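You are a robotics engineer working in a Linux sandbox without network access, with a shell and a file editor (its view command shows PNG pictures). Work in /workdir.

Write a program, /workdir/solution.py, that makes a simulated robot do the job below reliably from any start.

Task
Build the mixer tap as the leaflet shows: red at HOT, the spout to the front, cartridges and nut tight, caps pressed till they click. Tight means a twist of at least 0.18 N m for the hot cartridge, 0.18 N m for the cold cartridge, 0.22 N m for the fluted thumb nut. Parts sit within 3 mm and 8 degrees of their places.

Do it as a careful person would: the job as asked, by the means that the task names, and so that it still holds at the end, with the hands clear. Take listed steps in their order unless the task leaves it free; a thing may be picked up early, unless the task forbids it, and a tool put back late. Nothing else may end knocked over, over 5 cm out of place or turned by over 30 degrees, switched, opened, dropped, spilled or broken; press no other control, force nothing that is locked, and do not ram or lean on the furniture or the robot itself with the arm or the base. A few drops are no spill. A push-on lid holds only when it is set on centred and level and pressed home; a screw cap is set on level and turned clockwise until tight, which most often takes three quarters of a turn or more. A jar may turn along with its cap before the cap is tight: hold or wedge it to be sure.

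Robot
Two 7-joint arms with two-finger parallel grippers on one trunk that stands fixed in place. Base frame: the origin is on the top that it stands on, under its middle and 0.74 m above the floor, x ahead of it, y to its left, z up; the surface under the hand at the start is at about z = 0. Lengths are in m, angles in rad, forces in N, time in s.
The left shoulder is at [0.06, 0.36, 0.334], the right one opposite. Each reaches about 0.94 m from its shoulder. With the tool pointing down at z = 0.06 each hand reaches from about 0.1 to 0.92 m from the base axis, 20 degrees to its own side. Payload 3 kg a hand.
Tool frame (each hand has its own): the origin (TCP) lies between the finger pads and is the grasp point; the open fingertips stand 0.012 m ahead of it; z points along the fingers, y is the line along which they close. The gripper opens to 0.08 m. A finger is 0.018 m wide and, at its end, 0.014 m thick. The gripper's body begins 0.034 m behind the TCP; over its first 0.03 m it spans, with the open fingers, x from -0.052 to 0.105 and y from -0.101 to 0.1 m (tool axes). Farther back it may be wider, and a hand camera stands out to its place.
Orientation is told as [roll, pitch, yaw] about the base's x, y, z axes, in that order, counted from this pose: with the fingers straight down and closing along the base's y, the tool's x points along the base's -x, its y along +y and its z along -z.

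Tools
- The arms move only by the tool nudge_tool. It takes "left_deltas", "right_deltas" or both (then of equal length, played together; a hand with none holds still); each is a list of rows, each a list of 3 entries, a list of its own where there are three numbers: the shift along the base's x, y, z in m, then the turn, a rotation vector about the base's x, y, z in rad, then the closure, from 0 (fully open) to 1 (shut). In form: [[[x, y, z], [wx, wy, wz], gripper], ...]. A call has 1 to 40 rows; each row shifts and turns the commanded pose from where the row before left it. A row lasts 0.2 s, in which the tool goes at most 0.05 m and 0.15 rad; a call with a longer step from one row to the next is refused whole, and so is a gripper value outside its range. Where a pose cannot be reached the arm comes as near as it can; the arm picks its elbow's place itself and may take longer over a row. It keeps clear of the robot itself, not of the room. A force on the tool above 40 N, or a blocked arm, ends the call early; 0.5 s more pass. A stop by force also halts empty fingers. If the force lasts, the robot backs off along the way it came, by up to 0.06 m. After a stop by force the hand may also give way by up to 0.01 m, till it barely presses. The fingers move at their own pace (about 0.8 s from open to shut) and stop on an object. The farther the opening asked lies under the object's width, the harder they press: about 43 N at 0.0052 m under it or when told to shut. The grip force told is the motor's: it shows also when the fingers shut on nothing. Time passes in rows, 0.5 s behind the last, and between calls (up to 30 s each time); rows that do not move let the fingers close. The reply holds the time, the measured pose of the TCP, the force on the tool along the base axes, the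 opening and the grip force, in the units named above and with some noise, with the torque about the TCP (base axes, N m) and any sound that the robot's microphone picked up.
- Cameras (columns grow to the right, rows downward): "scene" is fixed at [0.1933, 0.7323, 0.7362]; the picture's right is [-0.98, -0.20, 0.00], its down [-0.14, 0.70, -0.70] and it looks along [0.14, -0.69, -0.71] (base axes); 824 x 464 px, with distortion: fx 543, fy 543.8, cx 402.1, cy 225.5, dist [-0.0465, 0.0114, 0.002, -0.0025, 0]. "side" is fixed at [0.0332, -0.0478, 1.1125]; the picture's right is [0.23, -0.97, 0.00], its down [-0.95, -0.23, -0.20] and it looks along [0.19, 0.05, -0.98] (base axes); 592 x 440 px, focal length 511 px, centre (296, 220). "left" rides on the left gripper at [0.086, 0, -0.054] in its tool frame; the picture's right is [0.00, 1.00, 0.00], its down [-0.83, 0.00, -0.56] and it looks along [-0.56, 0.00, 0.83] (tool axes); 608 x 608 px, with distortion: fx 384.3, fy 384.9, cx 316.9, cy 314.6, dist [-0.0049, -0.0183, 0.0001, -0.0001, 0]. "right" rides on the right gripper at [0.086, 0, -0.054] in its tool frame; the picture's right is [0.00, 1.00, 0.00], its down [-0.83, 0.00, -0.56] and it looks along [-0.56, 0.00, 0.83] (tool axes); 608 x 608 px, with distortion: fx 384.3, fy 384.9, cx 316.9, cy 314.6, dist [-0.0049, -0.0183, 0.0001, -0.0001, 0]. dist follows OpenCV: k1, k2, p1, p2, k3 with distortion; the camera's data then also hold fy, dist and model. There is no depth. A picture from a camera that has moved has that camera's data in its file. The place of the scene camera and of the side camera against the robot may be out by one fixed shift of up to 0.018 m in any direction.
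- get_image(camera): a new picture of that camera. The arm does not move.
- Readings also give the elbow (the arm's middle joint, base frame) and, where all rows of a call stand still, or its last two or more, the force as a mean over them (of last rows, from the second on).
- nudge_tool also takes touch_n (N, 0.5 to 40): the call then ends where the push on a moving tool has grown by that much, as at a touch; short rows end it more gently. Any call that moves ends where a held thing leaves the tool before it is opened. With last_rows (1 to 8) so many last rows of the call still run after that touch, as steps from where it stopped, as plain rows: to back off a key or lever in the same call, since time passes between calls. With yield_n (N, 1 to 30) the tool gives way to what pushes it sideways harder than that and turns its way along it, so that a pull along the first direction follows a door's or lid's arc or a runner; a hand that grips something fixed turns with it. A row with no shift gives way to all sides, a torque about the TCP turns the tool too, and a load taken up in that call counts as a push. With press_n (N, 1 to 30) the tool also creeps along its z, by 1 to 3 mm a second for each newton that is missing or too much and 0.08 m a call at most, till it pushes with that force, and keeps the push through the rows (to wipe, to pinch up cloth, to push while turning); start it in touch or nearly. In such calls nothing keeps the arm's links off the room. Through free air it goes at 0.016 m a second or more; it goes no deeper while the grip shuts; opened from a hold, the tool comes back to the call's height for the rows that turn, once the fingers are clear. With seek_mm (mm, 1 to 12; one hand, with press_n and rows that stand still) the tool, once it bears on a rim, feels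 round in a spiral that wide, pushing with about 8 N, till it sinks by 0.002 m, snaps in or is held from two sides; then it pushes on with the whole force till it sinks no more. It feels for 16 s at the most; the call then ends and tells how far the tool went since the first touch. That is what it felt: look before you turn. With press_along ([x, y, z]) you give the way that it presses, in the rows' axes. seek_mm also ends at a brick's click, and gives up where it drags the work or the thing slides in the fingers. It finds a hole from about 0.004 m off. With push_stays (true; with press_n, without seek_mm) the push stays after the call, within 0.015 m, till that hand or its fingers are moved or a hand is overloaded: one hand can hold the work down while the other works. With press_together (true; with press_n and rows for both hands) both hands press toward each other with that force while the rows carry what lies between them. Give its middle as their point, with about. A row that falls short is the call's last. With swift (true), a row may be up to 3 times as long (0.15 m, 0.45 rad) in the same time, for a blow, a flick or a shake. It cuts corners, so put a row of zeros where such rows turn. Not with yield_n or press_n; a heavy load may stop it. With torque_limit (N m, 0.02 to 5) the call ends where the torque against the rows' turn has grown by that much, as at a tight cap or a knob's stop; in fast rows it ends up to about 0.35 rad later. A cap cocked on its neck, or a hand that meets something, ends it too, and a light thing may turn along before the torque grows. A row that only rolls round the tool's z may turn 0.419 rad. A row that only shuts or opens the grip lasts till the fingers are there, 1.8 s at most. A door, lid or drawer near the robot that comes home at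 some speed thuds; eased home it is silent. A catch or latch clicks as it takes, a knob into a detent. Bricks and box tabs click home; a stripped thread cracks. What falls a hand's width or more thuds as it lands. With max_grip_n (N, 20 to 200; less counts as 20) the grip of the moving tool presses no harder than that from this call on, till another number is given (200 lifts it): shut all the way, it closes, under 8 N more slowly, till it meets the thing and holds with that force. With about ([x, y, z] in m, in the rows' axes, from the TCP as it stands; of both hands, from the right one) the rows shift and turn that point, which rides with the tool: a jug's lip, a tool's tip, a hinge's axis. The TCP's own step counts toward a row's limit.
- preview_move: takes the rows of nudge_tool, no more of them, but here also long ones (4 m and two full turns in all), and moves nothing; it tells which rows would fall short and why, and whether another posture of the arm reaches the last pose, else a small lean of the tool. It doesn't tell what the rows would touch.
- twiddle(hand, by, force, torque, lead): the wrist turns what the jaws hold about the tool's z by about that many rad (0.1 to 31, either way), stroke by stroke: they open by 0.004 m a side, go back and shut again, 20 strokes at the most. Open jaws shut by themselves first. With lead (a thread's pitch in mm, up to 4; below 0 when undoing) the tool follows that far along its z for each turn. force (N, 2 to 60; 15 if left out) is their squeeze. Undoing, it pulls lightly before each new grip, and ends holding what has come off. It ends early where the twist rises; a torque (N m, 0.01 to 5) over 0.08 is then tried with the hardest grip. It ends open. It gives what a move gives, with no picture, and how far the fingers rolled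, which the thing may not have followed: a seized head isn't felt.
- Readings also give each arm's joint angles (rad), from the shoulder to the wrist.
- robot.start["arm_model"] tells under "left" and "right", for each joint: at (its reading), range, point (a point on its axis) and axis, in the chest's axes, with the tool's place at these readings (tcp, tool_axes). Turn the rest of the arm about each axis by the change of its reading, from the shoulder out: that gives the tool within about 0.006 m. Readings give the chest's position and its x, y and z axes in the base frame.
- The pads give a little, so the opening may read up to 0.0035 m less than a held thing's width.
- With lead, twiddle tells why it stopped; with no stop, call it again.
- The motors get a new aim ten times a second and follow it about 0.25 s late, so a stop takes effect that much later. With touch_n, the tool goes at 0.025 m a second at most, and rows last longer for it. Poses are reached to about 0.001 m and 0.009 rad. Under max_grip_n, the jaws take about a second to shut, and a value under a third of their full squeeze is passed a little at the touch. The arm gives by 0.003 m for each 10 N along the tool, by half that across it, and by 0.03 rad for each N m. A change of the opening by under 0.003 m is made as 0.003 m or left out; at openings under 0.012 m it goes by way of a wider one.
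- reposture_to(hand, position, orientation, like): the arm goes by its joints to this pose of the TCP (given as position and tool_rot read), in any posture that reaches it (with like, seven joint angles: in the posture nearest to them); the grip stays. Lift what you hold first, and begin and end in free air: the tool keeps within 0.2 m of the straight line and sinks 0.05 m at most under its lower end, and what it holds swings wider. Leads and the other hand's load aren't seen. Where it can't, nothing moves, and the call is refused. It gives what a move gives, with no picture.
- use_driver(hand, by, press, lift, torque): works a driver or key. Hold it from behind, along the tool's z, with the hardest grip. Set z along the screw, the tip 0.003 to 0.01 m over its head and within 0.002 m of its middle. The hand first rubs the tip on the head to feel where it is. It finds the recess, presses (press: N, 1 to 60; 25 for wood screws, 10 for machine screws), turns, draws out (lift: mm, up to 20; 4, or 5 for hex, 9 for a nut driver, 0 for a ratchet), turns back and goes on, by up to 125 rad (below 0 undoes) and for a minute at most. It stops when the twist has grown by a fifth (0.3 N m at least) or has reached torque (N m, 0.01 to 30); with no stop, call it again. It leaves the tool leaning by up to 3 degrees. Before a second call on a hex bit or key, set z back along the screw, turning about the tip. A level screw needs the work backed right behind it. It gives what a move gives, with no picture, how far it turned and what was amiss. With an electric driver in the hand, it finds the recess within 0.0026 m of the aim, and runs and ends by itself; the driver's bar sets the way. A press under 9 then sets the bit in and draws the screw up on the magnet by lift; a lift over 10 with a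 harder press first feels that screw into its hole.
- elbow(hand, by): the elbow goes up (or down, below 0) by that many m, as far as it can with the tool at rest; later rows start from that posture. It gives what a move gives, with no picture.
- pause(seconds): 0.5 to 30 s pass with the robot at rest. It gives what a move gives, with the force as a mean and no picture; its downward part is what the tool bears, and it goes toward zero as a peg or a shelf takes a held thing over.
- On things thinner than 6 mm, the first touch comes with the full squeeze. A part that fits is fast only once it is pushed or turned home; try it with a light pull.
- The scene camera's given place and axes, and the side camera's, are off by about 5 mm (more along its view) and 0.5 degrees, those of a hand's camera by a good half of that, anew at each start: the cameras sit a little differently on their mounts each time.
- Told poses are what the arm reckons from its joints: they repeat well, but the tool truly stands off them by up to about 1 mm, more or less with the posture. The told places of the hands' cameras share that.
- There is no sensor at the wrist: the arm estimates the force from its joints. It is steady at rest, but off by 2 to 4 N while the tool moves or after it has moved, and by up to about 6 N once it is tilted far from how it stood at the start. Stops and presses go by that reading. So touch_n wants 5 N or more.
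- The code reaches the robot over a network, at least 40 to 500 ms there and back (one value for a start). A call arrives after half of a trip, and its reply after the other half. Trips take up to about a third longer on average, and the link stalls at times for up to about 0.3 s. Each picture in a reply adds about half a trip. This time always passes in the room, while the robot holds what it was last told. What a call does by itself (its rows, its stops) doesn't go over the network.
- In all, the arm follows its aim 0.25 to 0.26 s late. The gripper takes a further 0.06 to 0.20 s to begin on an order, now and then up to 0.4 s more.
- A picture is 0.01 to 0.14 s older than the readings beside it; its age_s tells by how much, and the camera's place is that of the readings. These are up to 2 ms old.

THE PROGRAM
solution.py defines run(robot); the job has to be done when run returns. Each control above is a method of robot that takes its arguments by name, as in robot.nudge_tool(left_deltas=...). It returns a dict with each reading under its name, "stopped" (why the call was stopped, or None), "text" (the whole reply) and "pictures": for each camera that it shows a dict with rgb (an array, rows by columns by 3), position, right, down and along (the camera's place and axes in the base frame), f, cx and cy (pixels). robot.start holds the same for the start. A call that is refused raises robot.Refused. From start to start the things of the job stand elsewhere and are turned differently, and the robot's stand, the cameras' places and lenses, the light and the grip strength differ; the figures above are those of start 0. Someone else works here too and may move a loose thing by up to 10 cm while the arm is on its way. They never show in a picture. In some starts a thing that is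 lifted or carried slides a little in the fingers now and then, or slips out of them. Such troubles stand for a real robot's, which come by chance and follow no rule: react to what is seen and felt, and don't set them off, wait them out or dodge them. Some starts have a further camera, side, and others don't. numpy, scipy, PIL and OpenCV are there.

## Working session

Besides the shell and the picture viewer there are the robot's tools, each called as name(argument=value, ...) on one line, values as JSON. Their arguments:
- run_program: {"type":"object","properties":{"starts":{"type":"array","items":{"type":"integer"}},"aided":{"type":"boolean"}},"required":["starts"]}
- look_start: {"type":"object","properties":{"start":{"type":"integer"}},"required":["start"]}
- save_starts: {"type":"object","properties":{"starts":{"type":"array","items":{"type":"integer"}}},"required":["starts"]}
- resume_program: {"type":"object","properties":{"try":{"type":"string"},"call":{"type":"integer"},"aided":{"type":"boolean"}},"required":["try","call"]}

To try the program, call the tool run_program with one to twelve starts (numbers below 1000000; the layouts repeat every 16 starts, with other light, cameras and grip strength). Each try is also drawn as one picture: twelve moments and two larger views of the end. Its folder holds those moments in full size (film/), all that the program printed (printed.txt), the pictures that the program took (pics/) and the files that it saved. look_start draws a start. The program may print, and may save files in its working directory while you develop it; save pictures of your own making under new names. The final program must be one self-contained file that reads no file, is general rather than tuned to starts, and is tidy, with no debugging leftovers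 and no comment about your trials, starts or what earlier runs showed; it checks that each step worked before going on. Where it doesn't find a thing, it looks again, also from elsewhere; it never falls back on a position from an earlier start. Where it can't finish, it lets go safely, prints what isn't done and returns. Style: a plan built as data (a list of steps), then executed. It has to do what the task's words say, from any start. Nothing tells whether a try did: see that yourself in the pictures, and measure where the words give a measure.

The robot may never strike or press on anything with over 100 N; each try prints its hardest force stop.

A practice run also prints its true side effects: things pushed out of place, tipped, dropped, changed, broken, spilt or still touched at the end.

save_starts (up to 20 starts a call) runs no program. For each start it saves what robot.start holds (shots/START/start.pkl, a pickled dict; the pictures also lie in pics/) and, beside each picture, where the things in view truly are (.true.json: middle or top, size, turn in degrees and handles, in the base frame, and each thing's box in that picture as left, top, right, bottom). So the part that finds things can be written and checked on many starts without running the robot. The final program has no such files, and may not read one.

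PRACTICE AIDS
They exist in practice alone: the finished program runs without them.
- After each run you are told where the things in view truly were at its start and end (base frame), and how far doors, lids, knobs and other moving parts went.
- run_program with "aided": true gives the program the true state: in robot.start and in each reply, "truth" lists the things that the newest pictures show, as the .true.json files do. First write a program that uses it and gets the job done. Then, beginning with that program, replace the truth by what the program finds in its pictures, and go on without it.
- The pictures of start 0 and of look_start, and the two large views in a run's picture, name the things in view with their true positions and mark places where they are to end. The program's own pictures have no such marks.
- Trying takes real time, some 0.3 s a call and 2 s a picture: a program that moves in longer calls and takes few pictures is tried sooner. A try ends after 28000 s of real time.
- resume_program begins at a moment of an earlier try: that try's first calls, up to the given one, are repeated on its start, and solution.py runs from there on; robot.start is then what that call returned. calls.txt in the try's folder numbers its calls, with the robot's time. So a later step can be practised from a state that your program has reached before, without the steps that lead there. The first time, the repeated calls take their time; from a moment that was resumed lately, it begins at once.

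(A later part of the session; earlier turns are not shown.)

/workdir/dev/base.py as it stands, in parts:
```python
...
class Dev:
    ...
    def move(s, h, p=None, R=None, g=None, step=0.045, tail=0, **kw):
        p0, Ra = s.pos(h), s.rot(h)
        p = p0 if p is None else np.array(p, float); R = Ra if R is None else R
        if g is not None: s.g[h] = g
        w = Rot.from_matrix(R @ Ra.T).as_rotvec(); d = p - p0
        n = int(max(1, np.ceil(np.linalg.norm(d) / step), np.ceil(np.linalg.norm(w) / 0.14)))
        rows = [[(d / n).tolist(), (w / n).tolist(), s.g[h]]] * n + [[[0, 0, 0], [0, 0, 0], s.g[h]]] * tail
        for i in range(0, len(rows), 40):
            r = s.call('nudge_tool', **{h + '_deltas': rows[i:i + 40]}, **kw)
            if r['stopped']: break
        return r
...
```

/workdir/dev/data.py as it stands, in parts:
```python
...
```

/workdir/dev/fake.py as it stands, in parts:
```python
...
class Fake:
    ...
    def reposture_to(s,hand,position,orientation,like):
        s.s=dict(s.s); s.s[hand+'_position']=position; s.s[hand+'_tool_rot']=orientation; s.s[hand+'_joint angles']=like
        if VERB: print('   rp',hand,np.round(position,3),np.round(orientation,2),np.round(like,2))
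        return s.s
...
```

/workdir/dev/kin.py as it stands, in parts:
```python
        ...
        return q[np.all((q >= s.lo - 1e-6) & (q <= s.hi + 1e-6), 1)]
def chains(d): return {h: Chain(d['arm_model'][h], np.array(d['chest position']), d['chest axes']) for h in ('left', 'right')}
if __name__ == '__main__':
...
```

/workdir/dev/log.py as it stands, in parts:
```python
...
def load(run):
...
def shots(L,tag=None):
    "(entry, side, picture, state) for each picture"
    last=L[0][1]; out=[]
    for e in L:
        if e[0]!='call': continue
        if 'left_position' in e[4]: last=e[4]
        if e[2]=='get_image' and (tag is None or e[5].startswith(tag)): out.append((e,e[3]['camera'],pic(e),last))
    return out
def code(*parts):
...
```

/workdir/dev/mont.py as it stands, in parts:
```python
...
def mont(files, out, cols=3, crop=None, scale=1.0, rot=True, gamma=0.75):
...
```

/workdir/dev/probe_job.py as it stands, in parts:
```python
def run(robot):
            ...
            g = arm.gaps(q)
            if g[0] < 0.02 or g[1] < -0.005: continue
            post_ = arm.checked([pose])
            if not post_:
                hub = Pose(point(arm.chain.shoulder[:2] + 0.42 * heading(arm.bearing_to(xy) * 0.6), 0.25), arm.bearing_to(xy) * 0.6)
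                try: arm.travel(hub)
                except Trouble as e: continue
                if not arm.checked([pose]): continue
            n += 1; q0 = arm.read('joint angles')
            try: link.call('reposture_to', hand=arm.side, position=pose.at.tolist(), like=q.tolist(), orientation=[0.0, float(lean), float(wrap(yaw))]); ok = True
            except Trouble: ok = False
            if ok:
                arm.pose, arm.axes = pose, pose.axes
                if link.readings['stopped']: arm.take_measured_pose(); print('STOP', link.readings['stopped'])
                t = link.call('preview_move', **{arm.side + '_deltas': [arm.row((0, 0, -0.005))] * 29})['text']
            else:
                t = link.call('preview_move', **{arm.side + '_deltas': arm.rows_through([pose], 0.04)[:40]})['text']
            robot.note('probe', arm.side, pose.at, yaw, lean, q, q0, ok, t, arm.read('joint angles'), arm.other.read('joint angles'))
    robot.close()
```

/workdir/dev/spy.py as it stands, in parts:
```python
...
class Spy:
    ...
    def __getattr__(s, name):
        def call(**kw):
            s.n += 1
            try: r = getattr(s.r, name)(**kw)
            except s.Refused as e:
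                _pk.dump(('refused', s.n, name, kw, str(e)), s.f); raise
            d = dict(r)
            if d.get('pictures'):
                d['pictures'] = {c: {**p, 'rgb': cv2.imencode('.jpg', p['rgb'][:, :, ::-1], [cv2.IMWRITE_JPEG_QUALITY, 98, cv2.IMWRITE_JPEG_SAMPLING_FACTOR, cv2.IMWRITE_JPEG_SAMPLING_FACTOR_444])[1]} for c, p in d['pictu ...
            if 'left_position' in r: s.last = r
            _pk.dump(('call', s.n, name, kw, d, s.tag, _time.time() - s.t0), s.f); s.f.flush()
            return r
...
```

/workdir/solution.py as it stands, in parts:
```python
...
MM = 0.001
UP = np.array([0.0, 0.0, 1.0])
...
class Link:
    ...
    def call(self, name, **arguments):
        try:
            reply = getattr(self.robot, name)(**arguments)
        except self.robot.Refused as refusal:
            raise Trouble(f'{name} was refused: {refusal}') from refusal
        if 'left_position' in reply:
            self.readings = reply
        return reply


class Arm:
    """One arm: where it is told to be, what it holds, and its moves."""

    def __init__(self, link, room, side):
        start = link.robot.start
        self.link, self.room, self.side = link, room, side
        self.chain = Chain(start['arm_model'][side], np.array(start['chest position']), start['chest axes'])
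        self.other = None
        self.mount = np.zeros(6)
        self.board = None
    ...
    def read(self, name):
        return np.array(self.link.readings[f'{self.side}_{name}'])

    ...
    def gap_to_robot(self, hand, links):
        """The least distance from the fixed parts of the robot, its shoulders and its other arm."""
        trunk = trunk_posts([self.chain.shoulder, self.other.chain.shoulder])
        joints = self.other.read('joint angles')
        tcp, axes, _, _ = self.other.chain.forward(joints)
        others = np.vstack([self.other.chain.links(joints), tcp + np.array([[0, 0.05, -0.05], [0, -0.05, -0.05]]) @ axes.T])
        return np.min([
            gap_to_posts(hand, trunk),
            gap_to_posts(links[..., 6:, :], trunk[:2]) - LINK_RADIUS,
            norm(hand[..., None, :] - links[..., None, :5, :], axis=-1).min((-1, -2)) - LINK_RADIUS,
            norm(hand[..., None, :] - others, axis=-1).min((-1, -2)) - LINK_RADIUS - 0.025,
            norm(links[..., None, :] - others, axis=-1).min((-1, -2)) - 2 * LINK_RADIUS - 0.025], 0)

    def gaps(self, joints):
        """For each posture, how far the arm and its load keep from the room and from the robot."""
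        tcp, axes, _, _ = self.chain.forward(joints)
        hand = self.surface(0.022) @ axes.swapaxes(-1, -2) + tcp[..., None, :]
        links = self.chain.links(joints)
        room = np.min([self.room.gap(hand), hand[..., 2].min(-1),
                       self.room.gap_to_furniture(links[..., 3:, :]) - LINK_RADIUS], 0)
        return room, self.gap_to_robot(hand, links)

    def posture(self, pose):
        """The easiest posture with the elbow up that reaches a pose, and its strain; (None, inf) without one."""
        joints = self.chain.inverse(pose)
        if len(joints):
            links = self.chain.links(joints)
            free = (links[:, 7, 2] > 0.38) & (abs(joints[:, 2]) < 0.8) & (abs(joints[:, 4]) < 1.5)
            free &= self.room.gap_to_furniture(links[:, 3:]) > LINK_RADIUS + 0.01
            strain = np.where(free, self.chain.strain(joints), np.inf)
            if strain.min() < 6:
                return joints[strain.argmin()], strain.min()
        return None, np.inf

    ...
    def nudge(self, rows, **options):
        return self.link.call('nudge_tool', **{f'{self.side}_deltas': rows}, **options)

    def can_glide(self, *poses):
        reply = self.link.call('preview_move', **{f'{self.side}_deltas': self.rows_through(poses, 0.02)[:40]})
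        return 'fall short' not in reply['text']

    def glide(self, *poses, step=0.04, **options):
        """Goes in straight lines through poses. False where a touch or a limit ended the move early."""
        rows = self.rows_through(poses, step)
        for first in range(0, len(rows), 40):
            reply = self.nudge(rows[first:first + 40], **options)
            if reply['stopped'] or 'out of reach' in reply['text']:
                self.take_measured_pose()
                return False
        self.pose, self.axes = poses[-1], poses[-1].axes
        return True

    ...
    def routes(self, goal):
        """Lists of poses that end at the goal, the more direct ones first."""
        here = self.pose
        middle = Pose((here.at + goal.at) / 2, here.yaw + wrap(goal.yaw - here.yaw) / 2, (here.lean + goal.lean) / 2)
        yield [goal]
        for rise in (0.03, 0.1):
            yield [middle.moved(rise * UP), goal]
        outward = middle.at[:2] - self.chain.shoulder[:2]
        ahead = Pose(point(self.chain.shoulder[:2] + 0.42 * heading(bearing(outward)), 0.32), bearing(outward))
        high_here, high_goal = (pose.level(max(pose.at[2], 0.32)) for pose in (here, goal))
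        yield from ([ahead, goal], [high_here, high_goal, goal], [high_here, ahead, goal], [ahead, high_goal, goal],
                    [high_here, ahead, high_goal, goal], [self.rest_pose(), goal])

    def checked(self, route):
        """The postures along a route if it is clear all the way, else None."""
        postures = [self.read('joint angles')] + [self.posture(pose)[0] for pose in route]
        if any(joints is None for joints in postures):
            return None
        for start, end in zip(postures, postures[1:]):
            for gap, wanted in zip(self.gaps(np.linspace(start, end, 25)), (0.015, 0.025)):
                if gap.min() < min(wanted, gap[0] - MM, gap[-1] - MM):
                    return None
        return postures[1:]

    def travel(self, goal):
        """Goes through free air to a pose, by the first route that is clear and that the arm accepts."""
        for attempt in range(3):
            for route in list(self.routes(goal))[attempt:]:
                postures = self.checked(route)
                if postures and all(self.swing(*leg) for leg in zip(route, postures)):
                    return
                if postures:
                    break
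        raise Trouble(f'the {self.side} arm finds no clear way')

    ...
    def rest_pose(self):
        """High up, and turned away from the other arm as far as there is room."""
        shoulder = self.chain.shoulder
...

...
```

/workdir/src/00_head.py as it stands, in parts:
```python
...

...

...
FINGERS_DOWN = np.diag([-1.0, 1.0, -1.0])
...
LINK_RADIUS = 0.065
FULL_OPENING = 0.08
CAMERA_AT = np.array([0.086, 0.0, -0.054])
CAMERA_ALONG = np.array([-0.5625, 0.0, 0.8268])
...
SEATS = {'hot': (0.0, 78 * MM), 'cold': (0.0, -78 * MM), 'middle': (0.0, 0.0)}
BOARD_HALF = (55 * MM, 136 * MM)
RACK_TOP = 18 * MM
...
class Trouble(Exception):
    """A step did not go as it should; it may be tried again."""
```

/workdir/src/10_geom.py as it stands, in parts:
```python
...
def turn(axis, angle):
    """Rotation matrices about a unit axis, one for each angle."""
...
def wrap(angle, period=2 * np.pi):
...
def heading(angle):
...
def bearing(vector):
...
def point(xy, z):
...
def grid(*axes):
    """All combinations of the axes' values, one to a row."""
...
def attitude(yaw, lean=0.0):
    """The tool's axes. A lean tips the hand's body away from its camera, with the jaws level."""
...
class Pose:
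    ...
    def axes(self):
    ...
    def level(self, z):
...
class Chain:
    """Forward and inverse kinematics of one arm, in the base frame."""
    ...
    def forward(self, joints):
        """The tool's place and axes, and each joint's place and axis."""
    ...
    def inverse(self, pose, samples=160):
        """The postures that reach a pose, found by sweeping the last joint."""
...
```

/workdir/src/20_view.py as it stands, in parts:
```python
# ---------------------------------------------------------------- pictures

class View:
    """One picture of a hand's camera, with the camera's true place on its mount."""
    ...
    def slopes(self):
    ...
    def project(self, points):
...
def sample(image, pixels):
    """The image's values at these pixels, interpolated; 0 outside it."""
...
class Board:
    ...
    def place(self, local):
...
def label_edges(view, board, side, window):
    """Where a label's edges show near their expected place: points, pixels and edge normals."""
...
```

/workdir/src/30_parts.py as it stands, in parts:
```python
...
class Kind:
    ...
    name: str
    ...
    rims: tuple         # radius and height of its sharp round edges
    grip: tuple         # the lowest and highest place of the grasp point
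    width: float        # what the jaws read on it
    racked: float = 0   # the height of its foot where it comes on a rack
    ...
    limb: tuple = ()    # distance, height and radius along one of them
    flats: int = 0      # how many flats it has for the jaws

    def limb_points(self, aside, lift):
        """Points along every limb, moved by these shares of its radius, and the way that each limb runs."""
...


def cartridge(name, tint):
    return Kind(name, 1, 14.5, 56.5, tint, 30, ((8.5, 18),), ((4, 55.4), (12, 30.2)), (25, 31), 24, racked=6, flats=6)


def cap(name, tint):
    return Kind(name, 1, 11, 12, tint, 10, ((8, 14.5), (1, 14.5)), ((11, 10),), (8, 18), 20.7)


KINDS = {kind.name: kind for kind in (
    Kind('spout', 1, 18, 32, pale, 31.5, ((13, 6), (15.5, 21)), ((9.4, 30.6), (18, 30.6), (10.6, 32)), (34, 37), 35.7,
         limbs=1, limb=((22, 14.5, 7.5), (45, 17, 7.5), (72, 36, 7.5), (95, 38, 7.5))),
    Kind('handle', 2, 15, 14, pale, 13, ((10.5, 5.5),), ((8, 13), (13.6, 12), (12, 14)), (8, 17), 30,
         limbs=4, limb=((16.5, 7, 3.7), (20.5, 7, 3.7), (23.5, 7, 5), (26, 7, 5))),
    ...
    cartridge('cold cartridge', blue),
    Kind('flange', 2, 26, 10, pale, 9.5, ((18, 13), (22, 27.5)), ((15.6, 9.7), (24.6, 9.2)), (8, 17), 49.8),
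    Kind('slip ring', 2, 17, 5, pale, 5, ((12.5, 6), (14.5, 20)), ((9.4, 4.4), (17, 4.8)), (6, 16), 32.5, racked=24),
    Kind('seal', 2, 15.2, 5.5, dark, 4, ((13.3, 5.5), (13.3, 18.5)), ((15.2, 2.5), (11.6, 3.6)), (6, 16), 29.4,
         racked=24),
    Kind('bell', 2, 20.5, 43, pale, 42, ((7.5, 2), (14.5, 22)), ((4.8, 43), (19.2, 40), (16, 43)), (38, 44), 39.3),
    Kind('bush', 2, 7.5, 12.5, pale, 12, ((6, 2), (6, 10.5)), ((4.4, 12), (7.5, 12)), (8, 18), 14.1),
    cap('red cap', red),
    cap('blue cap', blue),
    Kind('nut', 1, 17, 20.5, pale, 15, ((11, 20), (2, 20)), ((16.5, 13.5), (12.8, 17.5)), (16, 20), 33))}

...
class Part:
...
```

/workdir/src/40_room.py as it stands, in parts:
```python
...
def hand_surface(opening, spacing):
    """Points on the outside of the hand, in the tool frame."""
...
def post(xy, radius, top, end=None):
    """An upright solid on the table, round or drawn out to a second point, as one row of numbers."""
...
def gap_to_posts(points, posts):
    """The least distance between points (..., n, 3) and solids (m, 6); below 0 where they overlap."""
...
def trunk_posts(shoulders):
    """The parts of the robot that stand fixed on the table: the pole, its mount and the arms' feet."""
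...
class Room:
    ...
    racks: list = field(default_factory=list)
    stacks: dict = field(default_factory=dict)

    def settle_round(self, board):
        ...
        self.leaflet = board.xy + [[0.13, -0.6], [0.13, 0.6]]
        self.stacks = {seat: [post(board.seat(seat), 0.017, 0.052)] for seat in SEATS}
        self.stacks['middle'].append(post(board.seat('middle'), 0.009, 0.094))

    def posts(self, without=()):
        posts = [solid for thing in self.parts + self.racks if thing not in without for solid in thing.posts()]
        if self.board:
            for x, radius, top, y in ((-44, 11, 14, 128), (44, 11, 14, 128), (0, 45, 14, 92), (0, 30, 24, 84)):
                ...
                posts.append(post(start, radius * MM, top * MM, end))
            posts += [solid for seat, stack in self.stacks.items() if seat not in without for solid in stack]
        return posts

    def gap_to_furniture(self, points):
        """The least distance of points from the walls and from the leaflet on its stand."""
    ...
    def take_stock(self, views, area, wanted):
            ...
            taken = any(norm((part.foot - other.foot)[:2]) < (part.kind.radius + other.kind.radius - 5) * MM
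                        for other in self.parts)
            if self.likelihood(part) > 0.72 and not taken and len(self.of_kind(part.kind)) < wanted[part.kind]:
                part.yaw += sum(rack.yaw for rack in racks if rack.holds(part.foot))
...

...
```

View /workdir/tmp/m.png

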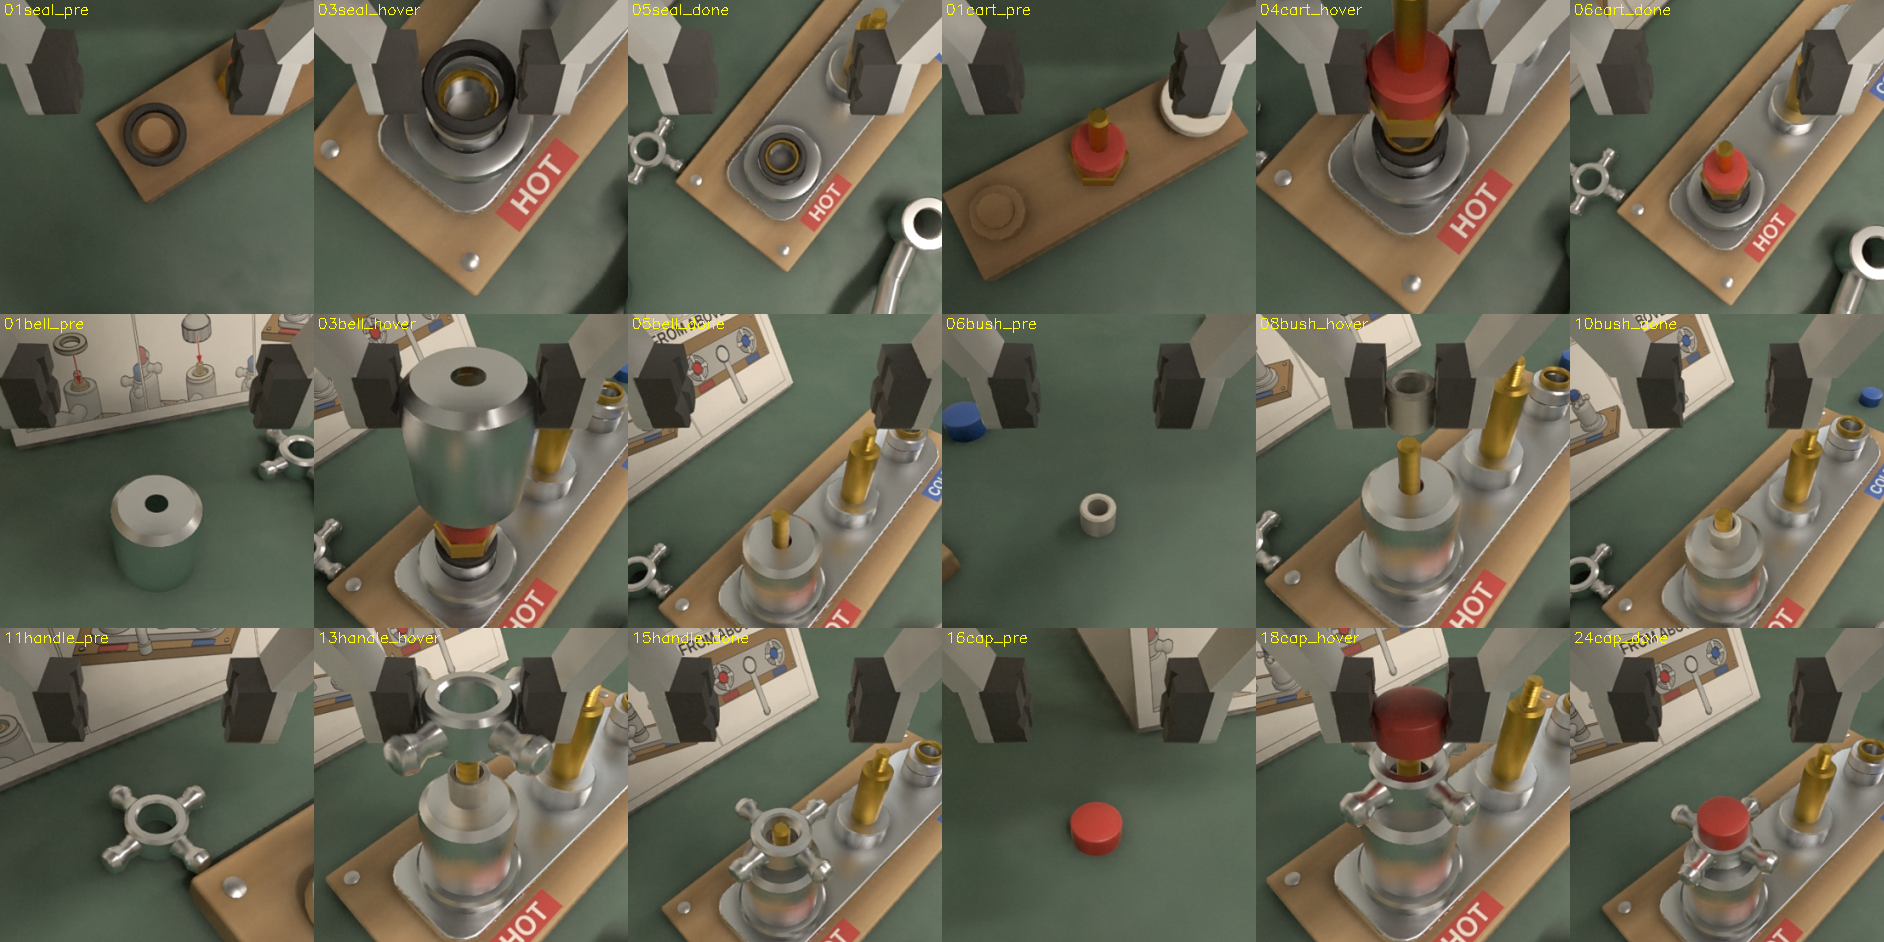

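```bash
cd /workdir; cat > src/35_edges.py <<'EOF'
# ---------------------------------------------------------------- measuring closely

def outline(kind, feet, axes, origin):
    """Points on the edges of a part, for many poses, as seen from the origin; and the way each edge runs."""
    ring = np.c_[heading(np.arange(40) * np.pi / 20), np.zeros(40)]
    back = axes.swapaxes(-1, -2)
    points = np.vstack([MM * (radius * ring + height * UP) for radius, height in kind.rims]) @ back + feet[:, None]
    ways = np.broadcast_to(np.tile(np.cross(UP, ring), (len(kind.rims), 1)) @ back, points.shape)
    if kind.limbs:
        core, along = kind.limb_points(0, 0)
        radius = norm(kind.limb_points(1, 0)[0] - core, axis=1)[:, None]
        core = core @ back + feet[:, None]
        along = np.broadcast_to(along @ back, core.shape)
        aside = np.cross(along, core - origin)
        aside *= radius / norm(aside, axis=-1, keepdims=True)
        points, ways = np.hstack([points, core + aside, core - aside]), np.hstack([ways, along, along])
    return points, ways


def edge_fit(view, kind, feet, axes):
    """For many poses of a part, how sharply the picture shows edges where the part has them."""
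    points, ways = outline(kind, feet, axes, view.origin)
    pixels = view.project(points)
    along = view.project(points + 0.1 * MM * ways) - pixels
    along /= norm(along, axis=-1, keepdims=True) + 1e-9
    across = sample(view.slopes[0], pixels) * along[..., 1:] - sample(view.slopes[1], pixels) * along[..., :1]
    seen = sample(view.unhidden, pixels)
    return np.sum(seen * np.sqrt(norm(across, axis=-1)), -1) / (0.9 * seen.sum(-1) + 0.1 * seen.shape[-1])


def search(score, reaches, steps):
    """The offsets at which a score is highest, first on a grid and then ever more finely; and that score."""
    offsets, steps = grid(*map(span, reaches, steps)), np.array(steps, float)
    for _ in range(5):
        scores = np.concatenate([score(some) for some in np.array_split(offsets, len(offsets) // 1000 + 1)])
        best, steps = offsets[scores.argmax()], steps / 2
        offsets = best + grid(*map(span, 2 * steps * (np.array(reaches) > 0), steps))
    return best, float(scores.max())


def refine(view, part, aside=0.0, height=0.0, yaw=0.0):
    """An upright part, moved and turned by up to so much to where its edges show best."""
    def score(offsets):
        return edge_fit(view, part.kind, part.foot + offsets[:, :3], turn(UP, part.yaw + offsets[:, 3]))

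    reaches = [aside, aside, height, yaw * bool(part.kind.limbs)]
    best, sharpness = search(score, reaches, [0.5 * MM, 0.5 * MM, 0.7 * MM, 0.03])
    return Part(part.kind, part.foot + best[:3], part.yaw + best[3], sharpness)


EOF
cat > tmp/t10.py <<'EOF'
import sys,time; sys.path.insert(0,'/workdir/dev')
from data import *; from mont import mont
G=code(); globals().update(G)
CORR=dict(left=np.array([-1.244,-1.747,3.551,-2.392,6.157,-3.183])*1e-3,right=np.array([4.606,1.12,-3.514,-2.454,.294,-2.829])*1e-3)
p=pickle.load(open('runs/021_start0/17nut_pre.pkl','rb')); print([k for k in p])
def draw(v,part,axes=None,zoom=4,half=70):
    pts,_=outline(part.kind,part.foot[None],turn(UP,part.yaw) if axes is None else axes,v.origin); uv=v.project(pts[0])
    c=uv[:40].mean(0).astype(int); im=cv2.getRectSubPix(v.rgb,(2*half+1,)*2,tuple(map(float,c)))
    im=cv2.resize(im,None,fx=zoom,fy=zoom,interpolation=cv2.INTER_CUBIC)[:,:,::-1].copy()
    for u in uv: cv2.circle(im,tuple(((u-c+half+.5)*zoom-.5).round().astype(int)),1,(0,0,255),-1)
    return im
if __name__=='__main__':
  ims=[]
  for f,k,xyz,yaw,side,w in [('021_start0/17nut_pre','nut',(.205,-.13,0),0,'right',.046),('021_start0/18nut_grip','nut',(.205,-.13,0),0,'right',.033),('022_start0/07nut_grip','nut',(.205,-.13,0),0,'right',.033),
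    ('011_start0/01seal_pre','seal',(.239,.346,.024),0,'left',.045),('011_start0/02seal_grip','seal',(.239,.346,.024),0,'left',.0294),('012_start0/02cart_grip','hot cartridge',(.264,.298,.006),0,'left',.024),
    ('015_start0/02bell_grip','bell',(.418,.202,0),0,'left',.0393),('015_start0/07bush_grip','bush',(.291,-.217,0),0,'left',.0141),('015_start0/11handle_pre','handle',(.456,.099,0),np.radians(11),'left',.042),
    ('015_start0/12handle_grip','handle',(.456,.099,0),np.radians(11),'left',.03),('015_start0/17cap_grip','red cap',(.46,.308,0),0,'left',.0207),('021_start0/07spout_grip','spout',(.268,.019,0),np.radians(102),'left',.0357)]:
    p=pickle.load(open(f'runs/{f}.pkl','rb')); v=View(p,CORR[side],w); t0=time.time()
    q=refine(v,Part(KINDS[k],np.array(xyz,float),yaw),4*MM,0,0.1); print(f,(q.foot*1000).round(1),round(np.degrees(q.yaw),1),round(q.score,3),round(time.time()-t0,2))
    ims.append(draw(v,q,zoom=2,half=110 if 'grip' in f else 110))
  mont(ims,'tmp/m.png',cols=4)
EOF
python tmp/t10.py
```

```text
['position', 'right', 'down', 'along', 'f', 'cx', 'cy', 'fy', 'dist', 'model', 'age_s', 'rgb', 'truth', 'state']
021_start0/17nut_pre [ 203.2 -130.     0. ] 0.0 0.497 0.03
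021_start0/18nut_grip [ 203.5 -129.9    0. ] 0.0 0.476 0.02
022_start0/07nut_grip [ 203.4 -129.7    0. ] 0.0 0.475 0.02
011_start0/01seal_pre [239.2 345.9  24. ] 0.0 0.391 0.02
011_start0/02seal_grip [239.5 345.   24. ] 0.0 0.331 0.02
012_start0/02cart_grip [264.  297.5   6. ] 0.0 0.336 0.01
015_start0/02bell_grip [419.1 200.6   0. ] 0.0 0.564 0.02
015_start0/07bush_grip [ 290.6 -217.8    0. ] 0.0 0.338 0.02
015_start0/11handle_pre [456.2  97.8   0. ] 10.4 0.446 0.09
015_start0/12handle_grip [456.7  97.5   0. ] 8.7 0.466 0.08
015_start0/17cap_grip [460.9 307.1   0. ] 0.0 0.295 0.02
021_start0/07spout_grip [268.3  18.3   0. ] 102.1 0.437 0.1
```

View /workdir/tmp/m.png

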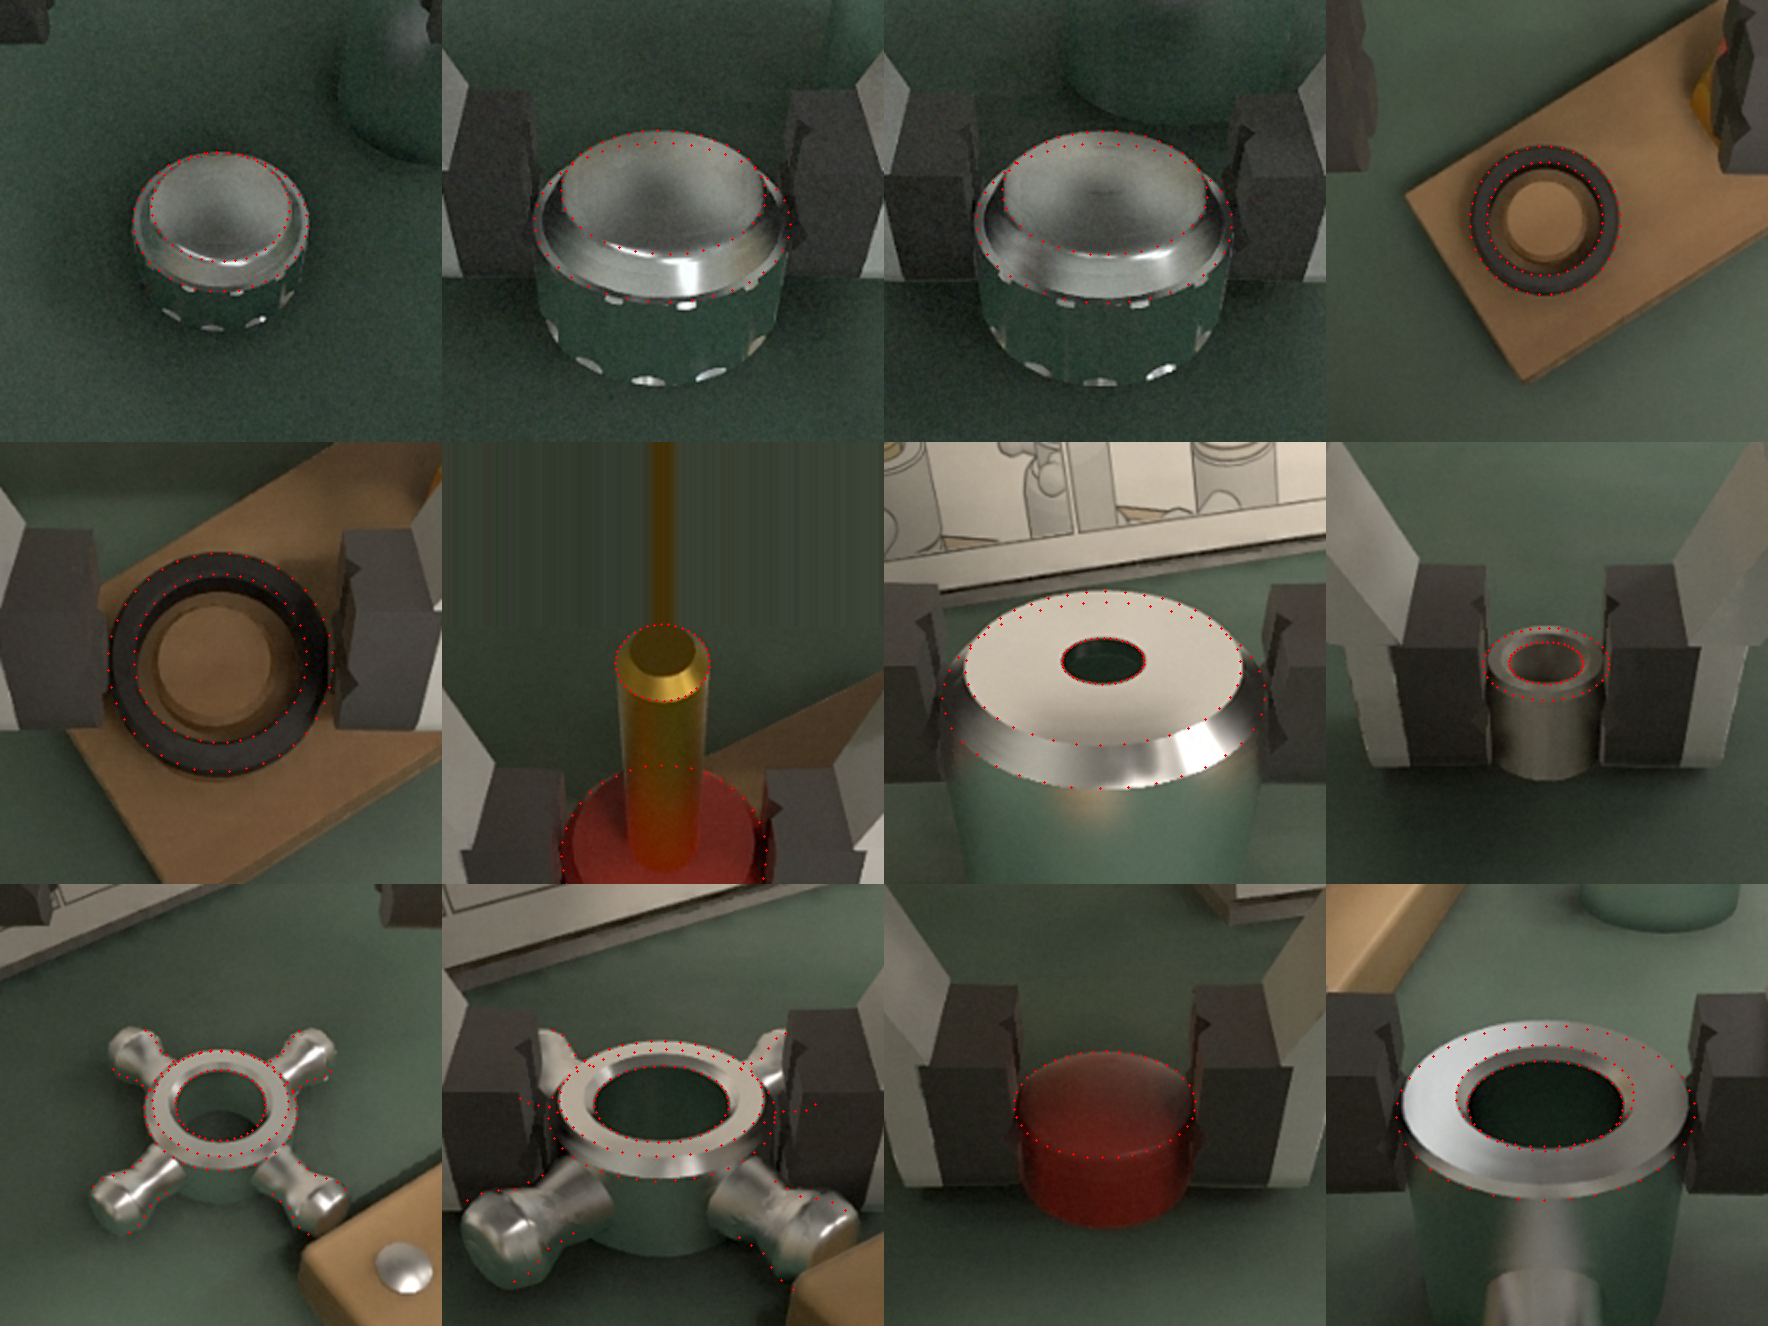

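```bash
cd /workdir; python - <<'EOF'
import re
s=open('src/30_parts.py').read()
s=s.replace("""    grip: tuple         # the lowest and highest place of the grasp point
""","""    tips: float         # the height to which the fingertips come down on it
""")
s=s.replace("(12, 30.2)), (25, 31), 24,","(12, 30.2)), 14, 24,").replace("((11, 10),), (8, 18), 20.7)","((11, 10),), 0, 20.7)")
s=s.replace("(10.6, 32)), (34, 37), 35.7","(10.6, 32)), 22, 35.7").replace("(12, 14)), (8, 17), 30","(12, 14)), 0, 30").replace("(24.6, 9.2)), (8, 17), 49.8","(24.6, 9.2)), 0, 49.8")
s=s.replace("(17, 4.8)), (6, 16), 32.5","(17, 4.8)), 0, 32.5").replace("(11.6, 3.6)), (6, 16), 29.4","(11.6, 3.6)), 0.5, 29.4").replace("(16, 43)), (38, 44), 39.3","(16, 43)), 29, 39.3")
s=s.replace("(7.5, 12)), (8, 18), 14.1","(7.5, 12)), 0, 14.1").replace("(12.8, 17.5)), (16, 20), 33","(12.8, 17.5)), 5, 33")
s=s.replace("""    flats: int = 0      # how many flats it has for the jaws
""","""    flats: int = 0      # how many flats it has for the jaws
    squash: float = 0   # for a soft part, how much under its width the jaws are closed
""")
s=s.replace("""29.4,
         racked=24),""","""29.4,
         racked=24, squash=1),""")
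open('src/30_parts.py','w').write(s)

s=open('src/40_room.py').read()
s=s.replace("""    stacks: dict = field(default_factory=dict)
""","""    fitted: dict = field(default_factory=dict)
    mirages: list = field(default_factory=list)
""")
s=s.replace("""        self.stacks = {seat: [post(board.seat(seat), 0.017, 0.052)] for seat in SEATS}
        self.stacks['middle'].append(post(board.seat('middle'), 0.009, 0.094))
""","")
s=s.replace("""        posts = [solid for thing in self.parts + self.racks if thing not in without for solid in thing.posts()]
""","""        things = self.parts + self.racks + list(self.fitted.values())
        posts = [solid for thing in things if thing not in without for solid in thing.posts()]
""")
s=s.replace("""            posts += [solid for seat, stack in self.stacks.items() if seat not in without for solid in stack]
""","""            posts += [post(self.board.seat(seat), radius * MM, top * MM)
                      for seat, steps in SEAT_PROFILES.items() for radius, top in steps]
""")
s=s.replace("""                        for other in self.parts)
""","""                        for other in self.parts + [seen for seen in self.mirages if seen.kind is part.kind])
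""")
open('src/40_room.py','w').write(s)

s=open('src/00_head.py').read()
s=s.replace("""BOARD_HALF =""","""SEAT_PROFILES = {'hot': ((15, 45.4), (10.8, 50.4)), 'cold': ((15, 45.4), (10.8, 50.4)),
                 'middle': ((17, 40), (8.8, 82), (4, 93.6))}  # radius and top of each step, in mm
BOARD_HALF =""")
open('src/00_head.py','w').write(s)

s=open('src/20_view.py').read()
s=s.rstrip('\n')+'''


def recentre_board(view, board):
    """The board, shifted to where one close view shows its labels."""
    def misfit(shift):
        moved = Board(board.xy + shift, board.yaw)
        return np.r_[np.sum((view.project(moved.place(points)) - pixels) * normals, 1), shift / MM]

    points, pixels, normals = map(np.vstack, zip(*(label_edges(view, board, side, 4) for side in (1, -1))))
    if len(points) < 25:
        return board
    return Board(board.xy + least_squares(misfit, np.zeros(2), loss='soft_l1', f_scale=0.3, x_scale=MM).x, board.yaw)


'''
open('src/20_view.py','w').write(s)
EOF
cat > src/50_arm.py <<'EOF'
# ---------------------------------------------------------------- the arms

class Link:
    """The robot, with its latest readings and the sounds it has heard."""

    def __init__(self, robot):
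        self.robot = robot
        self.readings = robot.start
        self.sounds = []

    def call(self, name, **arguments):
        try:
            reply = getattr(self.robot, name)(**arguments)
        except self.robot.Refused as refusal:
            raise Trouble(f'{name} was refused: {refusal}') from refusal
        if 'left_position' in reply:
            self.readings = reply
            self.sounds += [line for line in reply['text'].splitlines() if line.startswith('heard')]
        return reply


class Arm:
    """One arm: where it is told to be, what it holds, and its moves."""

    def __init__(self, link, room, side):
        start = link.robot.start
        self.link, self.room, self.side = link, room, side
        self.chain = Chain(start['arm_model'][side], np.array(start['chest position']), start['chest axes'])
        self.other = None
        self.mount = np.zeros(6)
        self.board = None
        self.hold = None
        self.opening = FULL_OPENING
        self.take_measured_pose()

    def read(self, name):
        return np.array(self.link.readings[f'{self.side}_{name}'])

    def measured_axes(self):
        return Rotation.from_euler('xyz', self.read('tool_rot')).as_matrix() @ FINGERS_DOWN

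    def take_measured_pose(self):
        _, lean, yaw = self.read('tool_rot')
        self.pose = Pose(self.read('position'), yaw, lean)
        self.axes = self.measured_axes()

    def bearing_to(self, xy):
        return bearing(xy[:2] - self.chain.shoulder[:2])

    # -- what is clear

    def gap_to_robot(self, hand, links, other_joints):
        """The least distance from the fixed parts of the robot, its shoulders and its other arm."""
        trunk = trunk_posts(self.room.shoulders)
        tcp, axes, _, _ = self.other.chain.forward(other_joints)
        others = np.vstack([self.other.chain.links(other_joints),
                            tcp + np.array([[0, 0.05, -0.05], [0, -0.05, -0.05]]) @ axes.T])
        return np.min([
            gap_to_posts(hand, trunk),
            gap_to_posts(links[..., 6:, :], trunk[:2]) - LINK_RADIUS,
            norm(hand[..., None, :] - links[..., None, :5, :], axis=-1).min((-1, -2)) - LINK_RADIUS,
            norm(hand[..., None, :] - others, axis=-1).min((-1, -2)) - LINK_RADIUS - 0.025,
            norm(links[..., None, :] - others, axis=-1).min((-1, -2)) - 2 * LINK_RADIUS - 0.025], 0)

    def gaps(self, joints, other_joints=None):
        """For each posture, how far the arm and its load keep from the room and from the robot."""
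        tcp, axes, _, _ = self.chain.forward(joints)
        surface = np.vstack([hand_surface(0.06, 0.022)] + ([self.hold.surface()] if self.hold else []))
        hand = surface @ axes.swapaxes(-1, -2) + tcp[..., None, :]
        links = self.chain.links(joints)
        room = np.min([self.room.gap(hand), hand[..., 2].min(-1),
                       self.room.gap_to_furniture(links[..., 3:, :]) - LINK_RADIUS], 0)
        return room, self.gap_to_robot(hand, links, self.other.read('joint angles') if other_joints is None else other_joints)

    def posture(self, pose):
        """The easiest posture with the elbow up that reaches a pose, and its strain; (None, inf) without one."""
        joints = self.chain.inverse(pose)
        if len(joints):
            links = self.chain.links(joints)
            free = (links[:, 7, 2] > 0.38) & (abs(joints[:, 2]) < 0.8) & (abs(joints[:, 4]) < 1.5)
            free &= self.room.gap_to_furniture(links[:, 3:]) > LINK_RADIUS + 0.01
            strain = np.where(free, self.chain.strain(joints), np.inf)
            if strain.min() < 6:
                return joints[strain.argmin()], strain.min()
        return None, np.inf

    # -- straight moves

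    def row(self, shift=(0, 0, 0), spin=(0, 0, 0)):
        return [[float(v) for v in shift], [float(v) for v in spin], float(1 - self.opening / FULL_OPENING)]

    def rows(self, start, axes, goal, step):
        shift, spin = goal.at - start, Rotation.from_matrix(goal.axes @ axes.T).as_rotvec()
        count = int(max(1, np.ceil(norm(shift) / step), np.ceil(norm(spin) / 0.14)))
        return [self.row(shift / count, spin / count)] * count

    def nudge(self, rows, **options):
        return self.move('nudge_tool', **{f'{self.side}_deltas': rows}, **options)

    def move(self, name, **arguments):
        """Makes one call that moves this arm, and notes where a stop has left it."""
        reply = self.link.call(name, **arguments)
        if 'now the measured one' in reply['text']:
            self.take_measured_pose()
        if self.hold and self.read('width') < 0.6 * self.hold.kind.width * MM:
            self.take_measured_pose()
            raise Dropped(f'the {self.hold.kind.name} slipped out of the {self.side} hand')
        return reply

    def can_glide(self, *poses):
        starts = [(self.pose.at, self.axes)] + [(pose.at, pose.axes) for pose in poses]
        rows = [row for start, goal in zip(starts, poses) for row in self.rows(*start, goal, 0.02)]
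        return 'fall short' not in self.link.call('preview_move', **{f'{self.side}_deltas': rows[:40]})['text']

    def glide(self, goal, step=0.04, **options):
        """Goes to a pose in a straight line. False where a touch or a limit ended the move early."""
        start = self.pose
        way = goal.at - start.at
        rows = self.rows(start.at, self.axes, goal, max(step, norm(way) / 39))
        reply = self.nudge(rows, **options)
        if "on the row's line" in reply['text']:
            share = (self.read('position') - start.at) @ way / (way @ way)
            self.pose = Pose(start.at + share * way, start.yaw + share * wrap(goal.yaw - start.yaw),
                             start.lean + share * (goal.lean - start.lean))
        elif reply['stopped'] or 'out of reach' in reply['text']:
            self.take_measured_pose()
            return False
        else:
            self.pose = goal
        self.axes = self.pose.axes
        return self.pose is goal

    def feel_down(self, goal, force=6, step=3 * MM):
        """Goes gently to a pose until it touches something. True where it got there."""
        return self.glide(goal, step, touch_n=force)

    def set_opening(self, opening):
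        if opening != self.opening:
            self.opening = opening
            self.nudge([self.row()])

    # -- moves through free air

    def routes(self, goal):
        """Lists of poses that end at the goal, the more direct ones first."""
        here = self.pose
        middle = Pose((here.at + goal.at) / 2, here.yaw + wrap(goal.yaw - here.yaw) / 2, (here.lean + goal.lean) / 2)
        yield [goal]
        for rise in (0.03, 0.1):
            yield [middle.moved(rise * UP), goal]
        outward = self.bearing_to(middle.at)
        ahead = Pose(point(self.chain.shoulder[:2] + 0.42 * heading(outward), 0.32), outward)
        high_here, high_goal = (pose.level(max(pose.at[2], 0.32)) for pose in (here, goal))
        yield from ([ahead, goal], [high_here, high_goal, goal], [high_here, ahead, goal], [ahead, high_goal, goal],
                    [high_here, ahead, high_goal, goal], [self.rest_pose(), goal])

    def checked(self, route):
        """The postures along a route if it is clear all the way, else None."""
        postures = [self.read('joint angles')] + [self.posture(pose)[0] for pose in route]
        if any(joints is None for joints in postures):
            return None
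        for start, end in zip(postures, postures[1:]):
            for gap, wanted in zip(self.gaps(np.linspace(start, end, 25)), (0.015, 0.025)):
                if gap.min() < min(wanted, gap[0] - MM, gap[-1] - MM):
                    return None
        return postures[1:]

    def travel(self, goal):
        """Goes through free air to a pose, by the first route that is clear and that the arm accepts."""
        for attempt in range(4):
            for route in list(self.routes(goal))[attempt:]:
                postures = self.checked(route)
                if postures and all(self.swing(*leg) for leg in zip(route, postures)):
                    return
                if postures:
                    break
        raise Trouble(f'the {self.side} arm finds no clear way')

    def swing(self, pose, joints):
        """Goes to a pose by the joints, or in a straight line where the arm refuses that. False without a move."""
        try:
            reply = self.move('reposture_to', hand=self.side, position=pose.at.tolist(), like=joints.tolist(),
                              orientation=[0.0, float(pose.lean), float(wrap(pose.yaw))])
        except Dropped:
            raise
        except Trouble:
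            near = abs(joints - self.read('joint angles')).max() < 1.2
            return near and self.can_glide(pose) and self.glide(pose)
        if reply['stopped']:
            raise Trouble(f'the {self.side} arm was stopped on its way')
        self.pose, self.axes = pose, pose.axes
        return True

    def rest_pose(self):
        """High up, and turned away from the other arm as far as there is room."""
        shoulder = self.chain.shoulder
        room = min(abs(side - shoulder[1]) for side in self.room.sides if side * shoulder[1] > 0)
        yaw = np.sign(shoulder[1]) * np.arcsin(np.clip((room - 0.2) / 0.38, 0, 0.7))
        return Pose(shoulder + point(0.38 * heading(yaw), 0.32 - shoulder[2] + 0.334), yaw)

    def rest(self):
        if norm(self.pose.at - self.rest_pose().at) > 0.02:
            self.travel(self.rest_pose())

    # -- looking

    def look(self):
        picture = self.link.call('get_image', camera=self.side)['pictures'][self.side]
        return View(picture, self.mount, float(self.read('width')))

    def viewpoint(self, target, distance, turns, leans):
        """The easiest of these attitudes from which the camera can be aimed at a point, or None."""
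        best, least = None, np.inf
        for rank, (yaw, lean) in enumerate(grid(self.bearing_to(target) + np.array(turns), leans)):
            if 0.15 * rank < least:
                pose = Pose(target - attitude(yaw, lean) @ (CAMERA_AT + distance * CAMERA_ALONG), yaw, lean)
                joints, strain = self.posture(pose)
                if strain + 0.15 * rank < least and min(self.gaps(joints)) > 0.025:
                    best, least = pose, strain + 0.15 * rank
        return best

    def look_at(self, target, distance, yaw=0.0, leans=(0.5, 0.35, 0.65, 0.8, 0.2, 0.95)):
        """A list with one view of a point, or an empty one where the camera cannot be brought there."""
        self.other.rest()
        pose = self.viewpoint(target, distance, yaw + np.array([0, -0.3, 0.3, -0.7, 0.7]), leans)
        if pose is None:
            return []
        try:
            self.travel(pose)
        except Trouble:
            return []
        return [self.look()]


EOF
grep -n "rest_pose" -A6 src/50_arm.py | head -5; python - <<'EOF'
import numpy as np
print(np.array([.06,.36,.334])+np.array([.38,0,.32]))
EOF
```

```text
155:                    [high_here, ahead, high_goal, goal], [self.rest_pose(), goal])
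156-
157-    def checked(self, route):
158-        """The postures along a route if it is clear all the way, else None."""
159-        postures = [self.read('joint angles')] + [self.posture(pose)[0] for pose in route]
[0.44  0.36  0.654]
```

```bash
cd /workdir; sed -i 's/0.32 - shoulder\[2\] + 0.334/0.32/' src/50_arm.py; python - <<'EOF'
import sys; sys.path.insert(0,'dev')
from log import *
L=load('026_start3')
for e in L[:8]:
    if e[0]=='call' and e[2]=='reposture_to': print(e[3], e[4]['time_s'])
print(L[0][1]['arm_model']['left']['range'])
print([e for e in L if e[0]=='call' and e[2]=='get_image'][0][4]['truth'][:2])
print([e for e in L if e[0]=='call' and e[2]=='reposture_to'][0][4].keys())
EOF
```

```text
{'hand': 'right', 'position': [0.44, -0.36, 0.6541], 'like': [-0.039163154050036564, -0.39059657809057224, 0.0263834267594234, 1.6285964463058629, 0.010576367734473013, 1.9034244369066036, -0.011308050314465579], 'orientation': [0.0, 0.0, 0.0]} 2.2
{'hand': 'left', 'position': [0.3303789564423751, 0.04496345258522593, 0.3463881473624706], 'like': [0.7825078096147831, -0.19175948847850943, 0.07451420111184026, 2.2021181724635204, 0.011386625620136481, 1.4807087968347639, -0.011308050314465579], 'orientation': [0.0, 0.35, -0.8615342894209328]} 4.3
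{'hand': 'right', 'position': [0.43597887900185645, -0.415135129858443, 0.6541], 'like': [-0.18476956163760327, -0.39059657809057224, 0.026383426759422957, 1.6285964463058633, 0.010576367734473013, 1.9034244369066036, -0.011308050314465579], 'orientation': [0.0, 0.0, -0.14560640758756715]} 5.9
{'hand': 'left', 'position': [0.3570760361934249, 0.033905951729000135, 0.24097226494435373], 'like': [0.9268605963716414, 0.16136063734653794, -0.09830765682212839, 2.0730894465540333, 0.01189368052994011, 1.5079235061835492, -0.011308050314465579], 'orientation': [0.0, 0.6, -0.8319297069674727]} 7.5
{'hand': 'left', 'position': [0.35933657915665834, 0.10312554465873923, 0.158532], 'like': [0.7040555416533656, -0.12050089828946087, 0.005499831308966918, 2.741815993216853, 0.001393791081295781, 0.5202442148274651, -1.5234876729559752], 'orientation': [0.0, 0.0, -2.2319297069674726]} 11.0
[[-2.86234, 2.86234], [-1.72788, 1.72788], [-2.86234, 2.86234], [0.10472, 3.03687], [-2.86234, 2.86234], [-0.57596, 3.12414], [-3.64774, 2.07694]]
[{'name': 'wide flange', 'centre': [0.185, 0.187, 0.005], 'size': [0.052, 0.052, 0.01], 'yaw': 76.0, 'tilt': 0, 'foot_top_z': [0.0, 0.01]}, {'name': 'seal ring', 'centre': [0.313, 0.402, 0.027], 'size': [0.03, 0.03, 0.005], 'yaw': -110.0, 'tilt': 0, 'foot_top_z': [0.024, 0.029]}]
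dict_keys(['stopped', 'text', 'time_s', 'left_position', 'left_tool_rot', 'left_force', 'left_ft_torque', 'left_width', 'left_grip_force', 'left_joint angles', 'left_elbow', 'right_position', 'right_tool_rot', 'right_force', 'right_ft_torque', 'right_width', 'right_grip_force', 'right_joint angles', 'right_elbow', 'chest position', 'chest axes', 'truth', 'pictures'])
```

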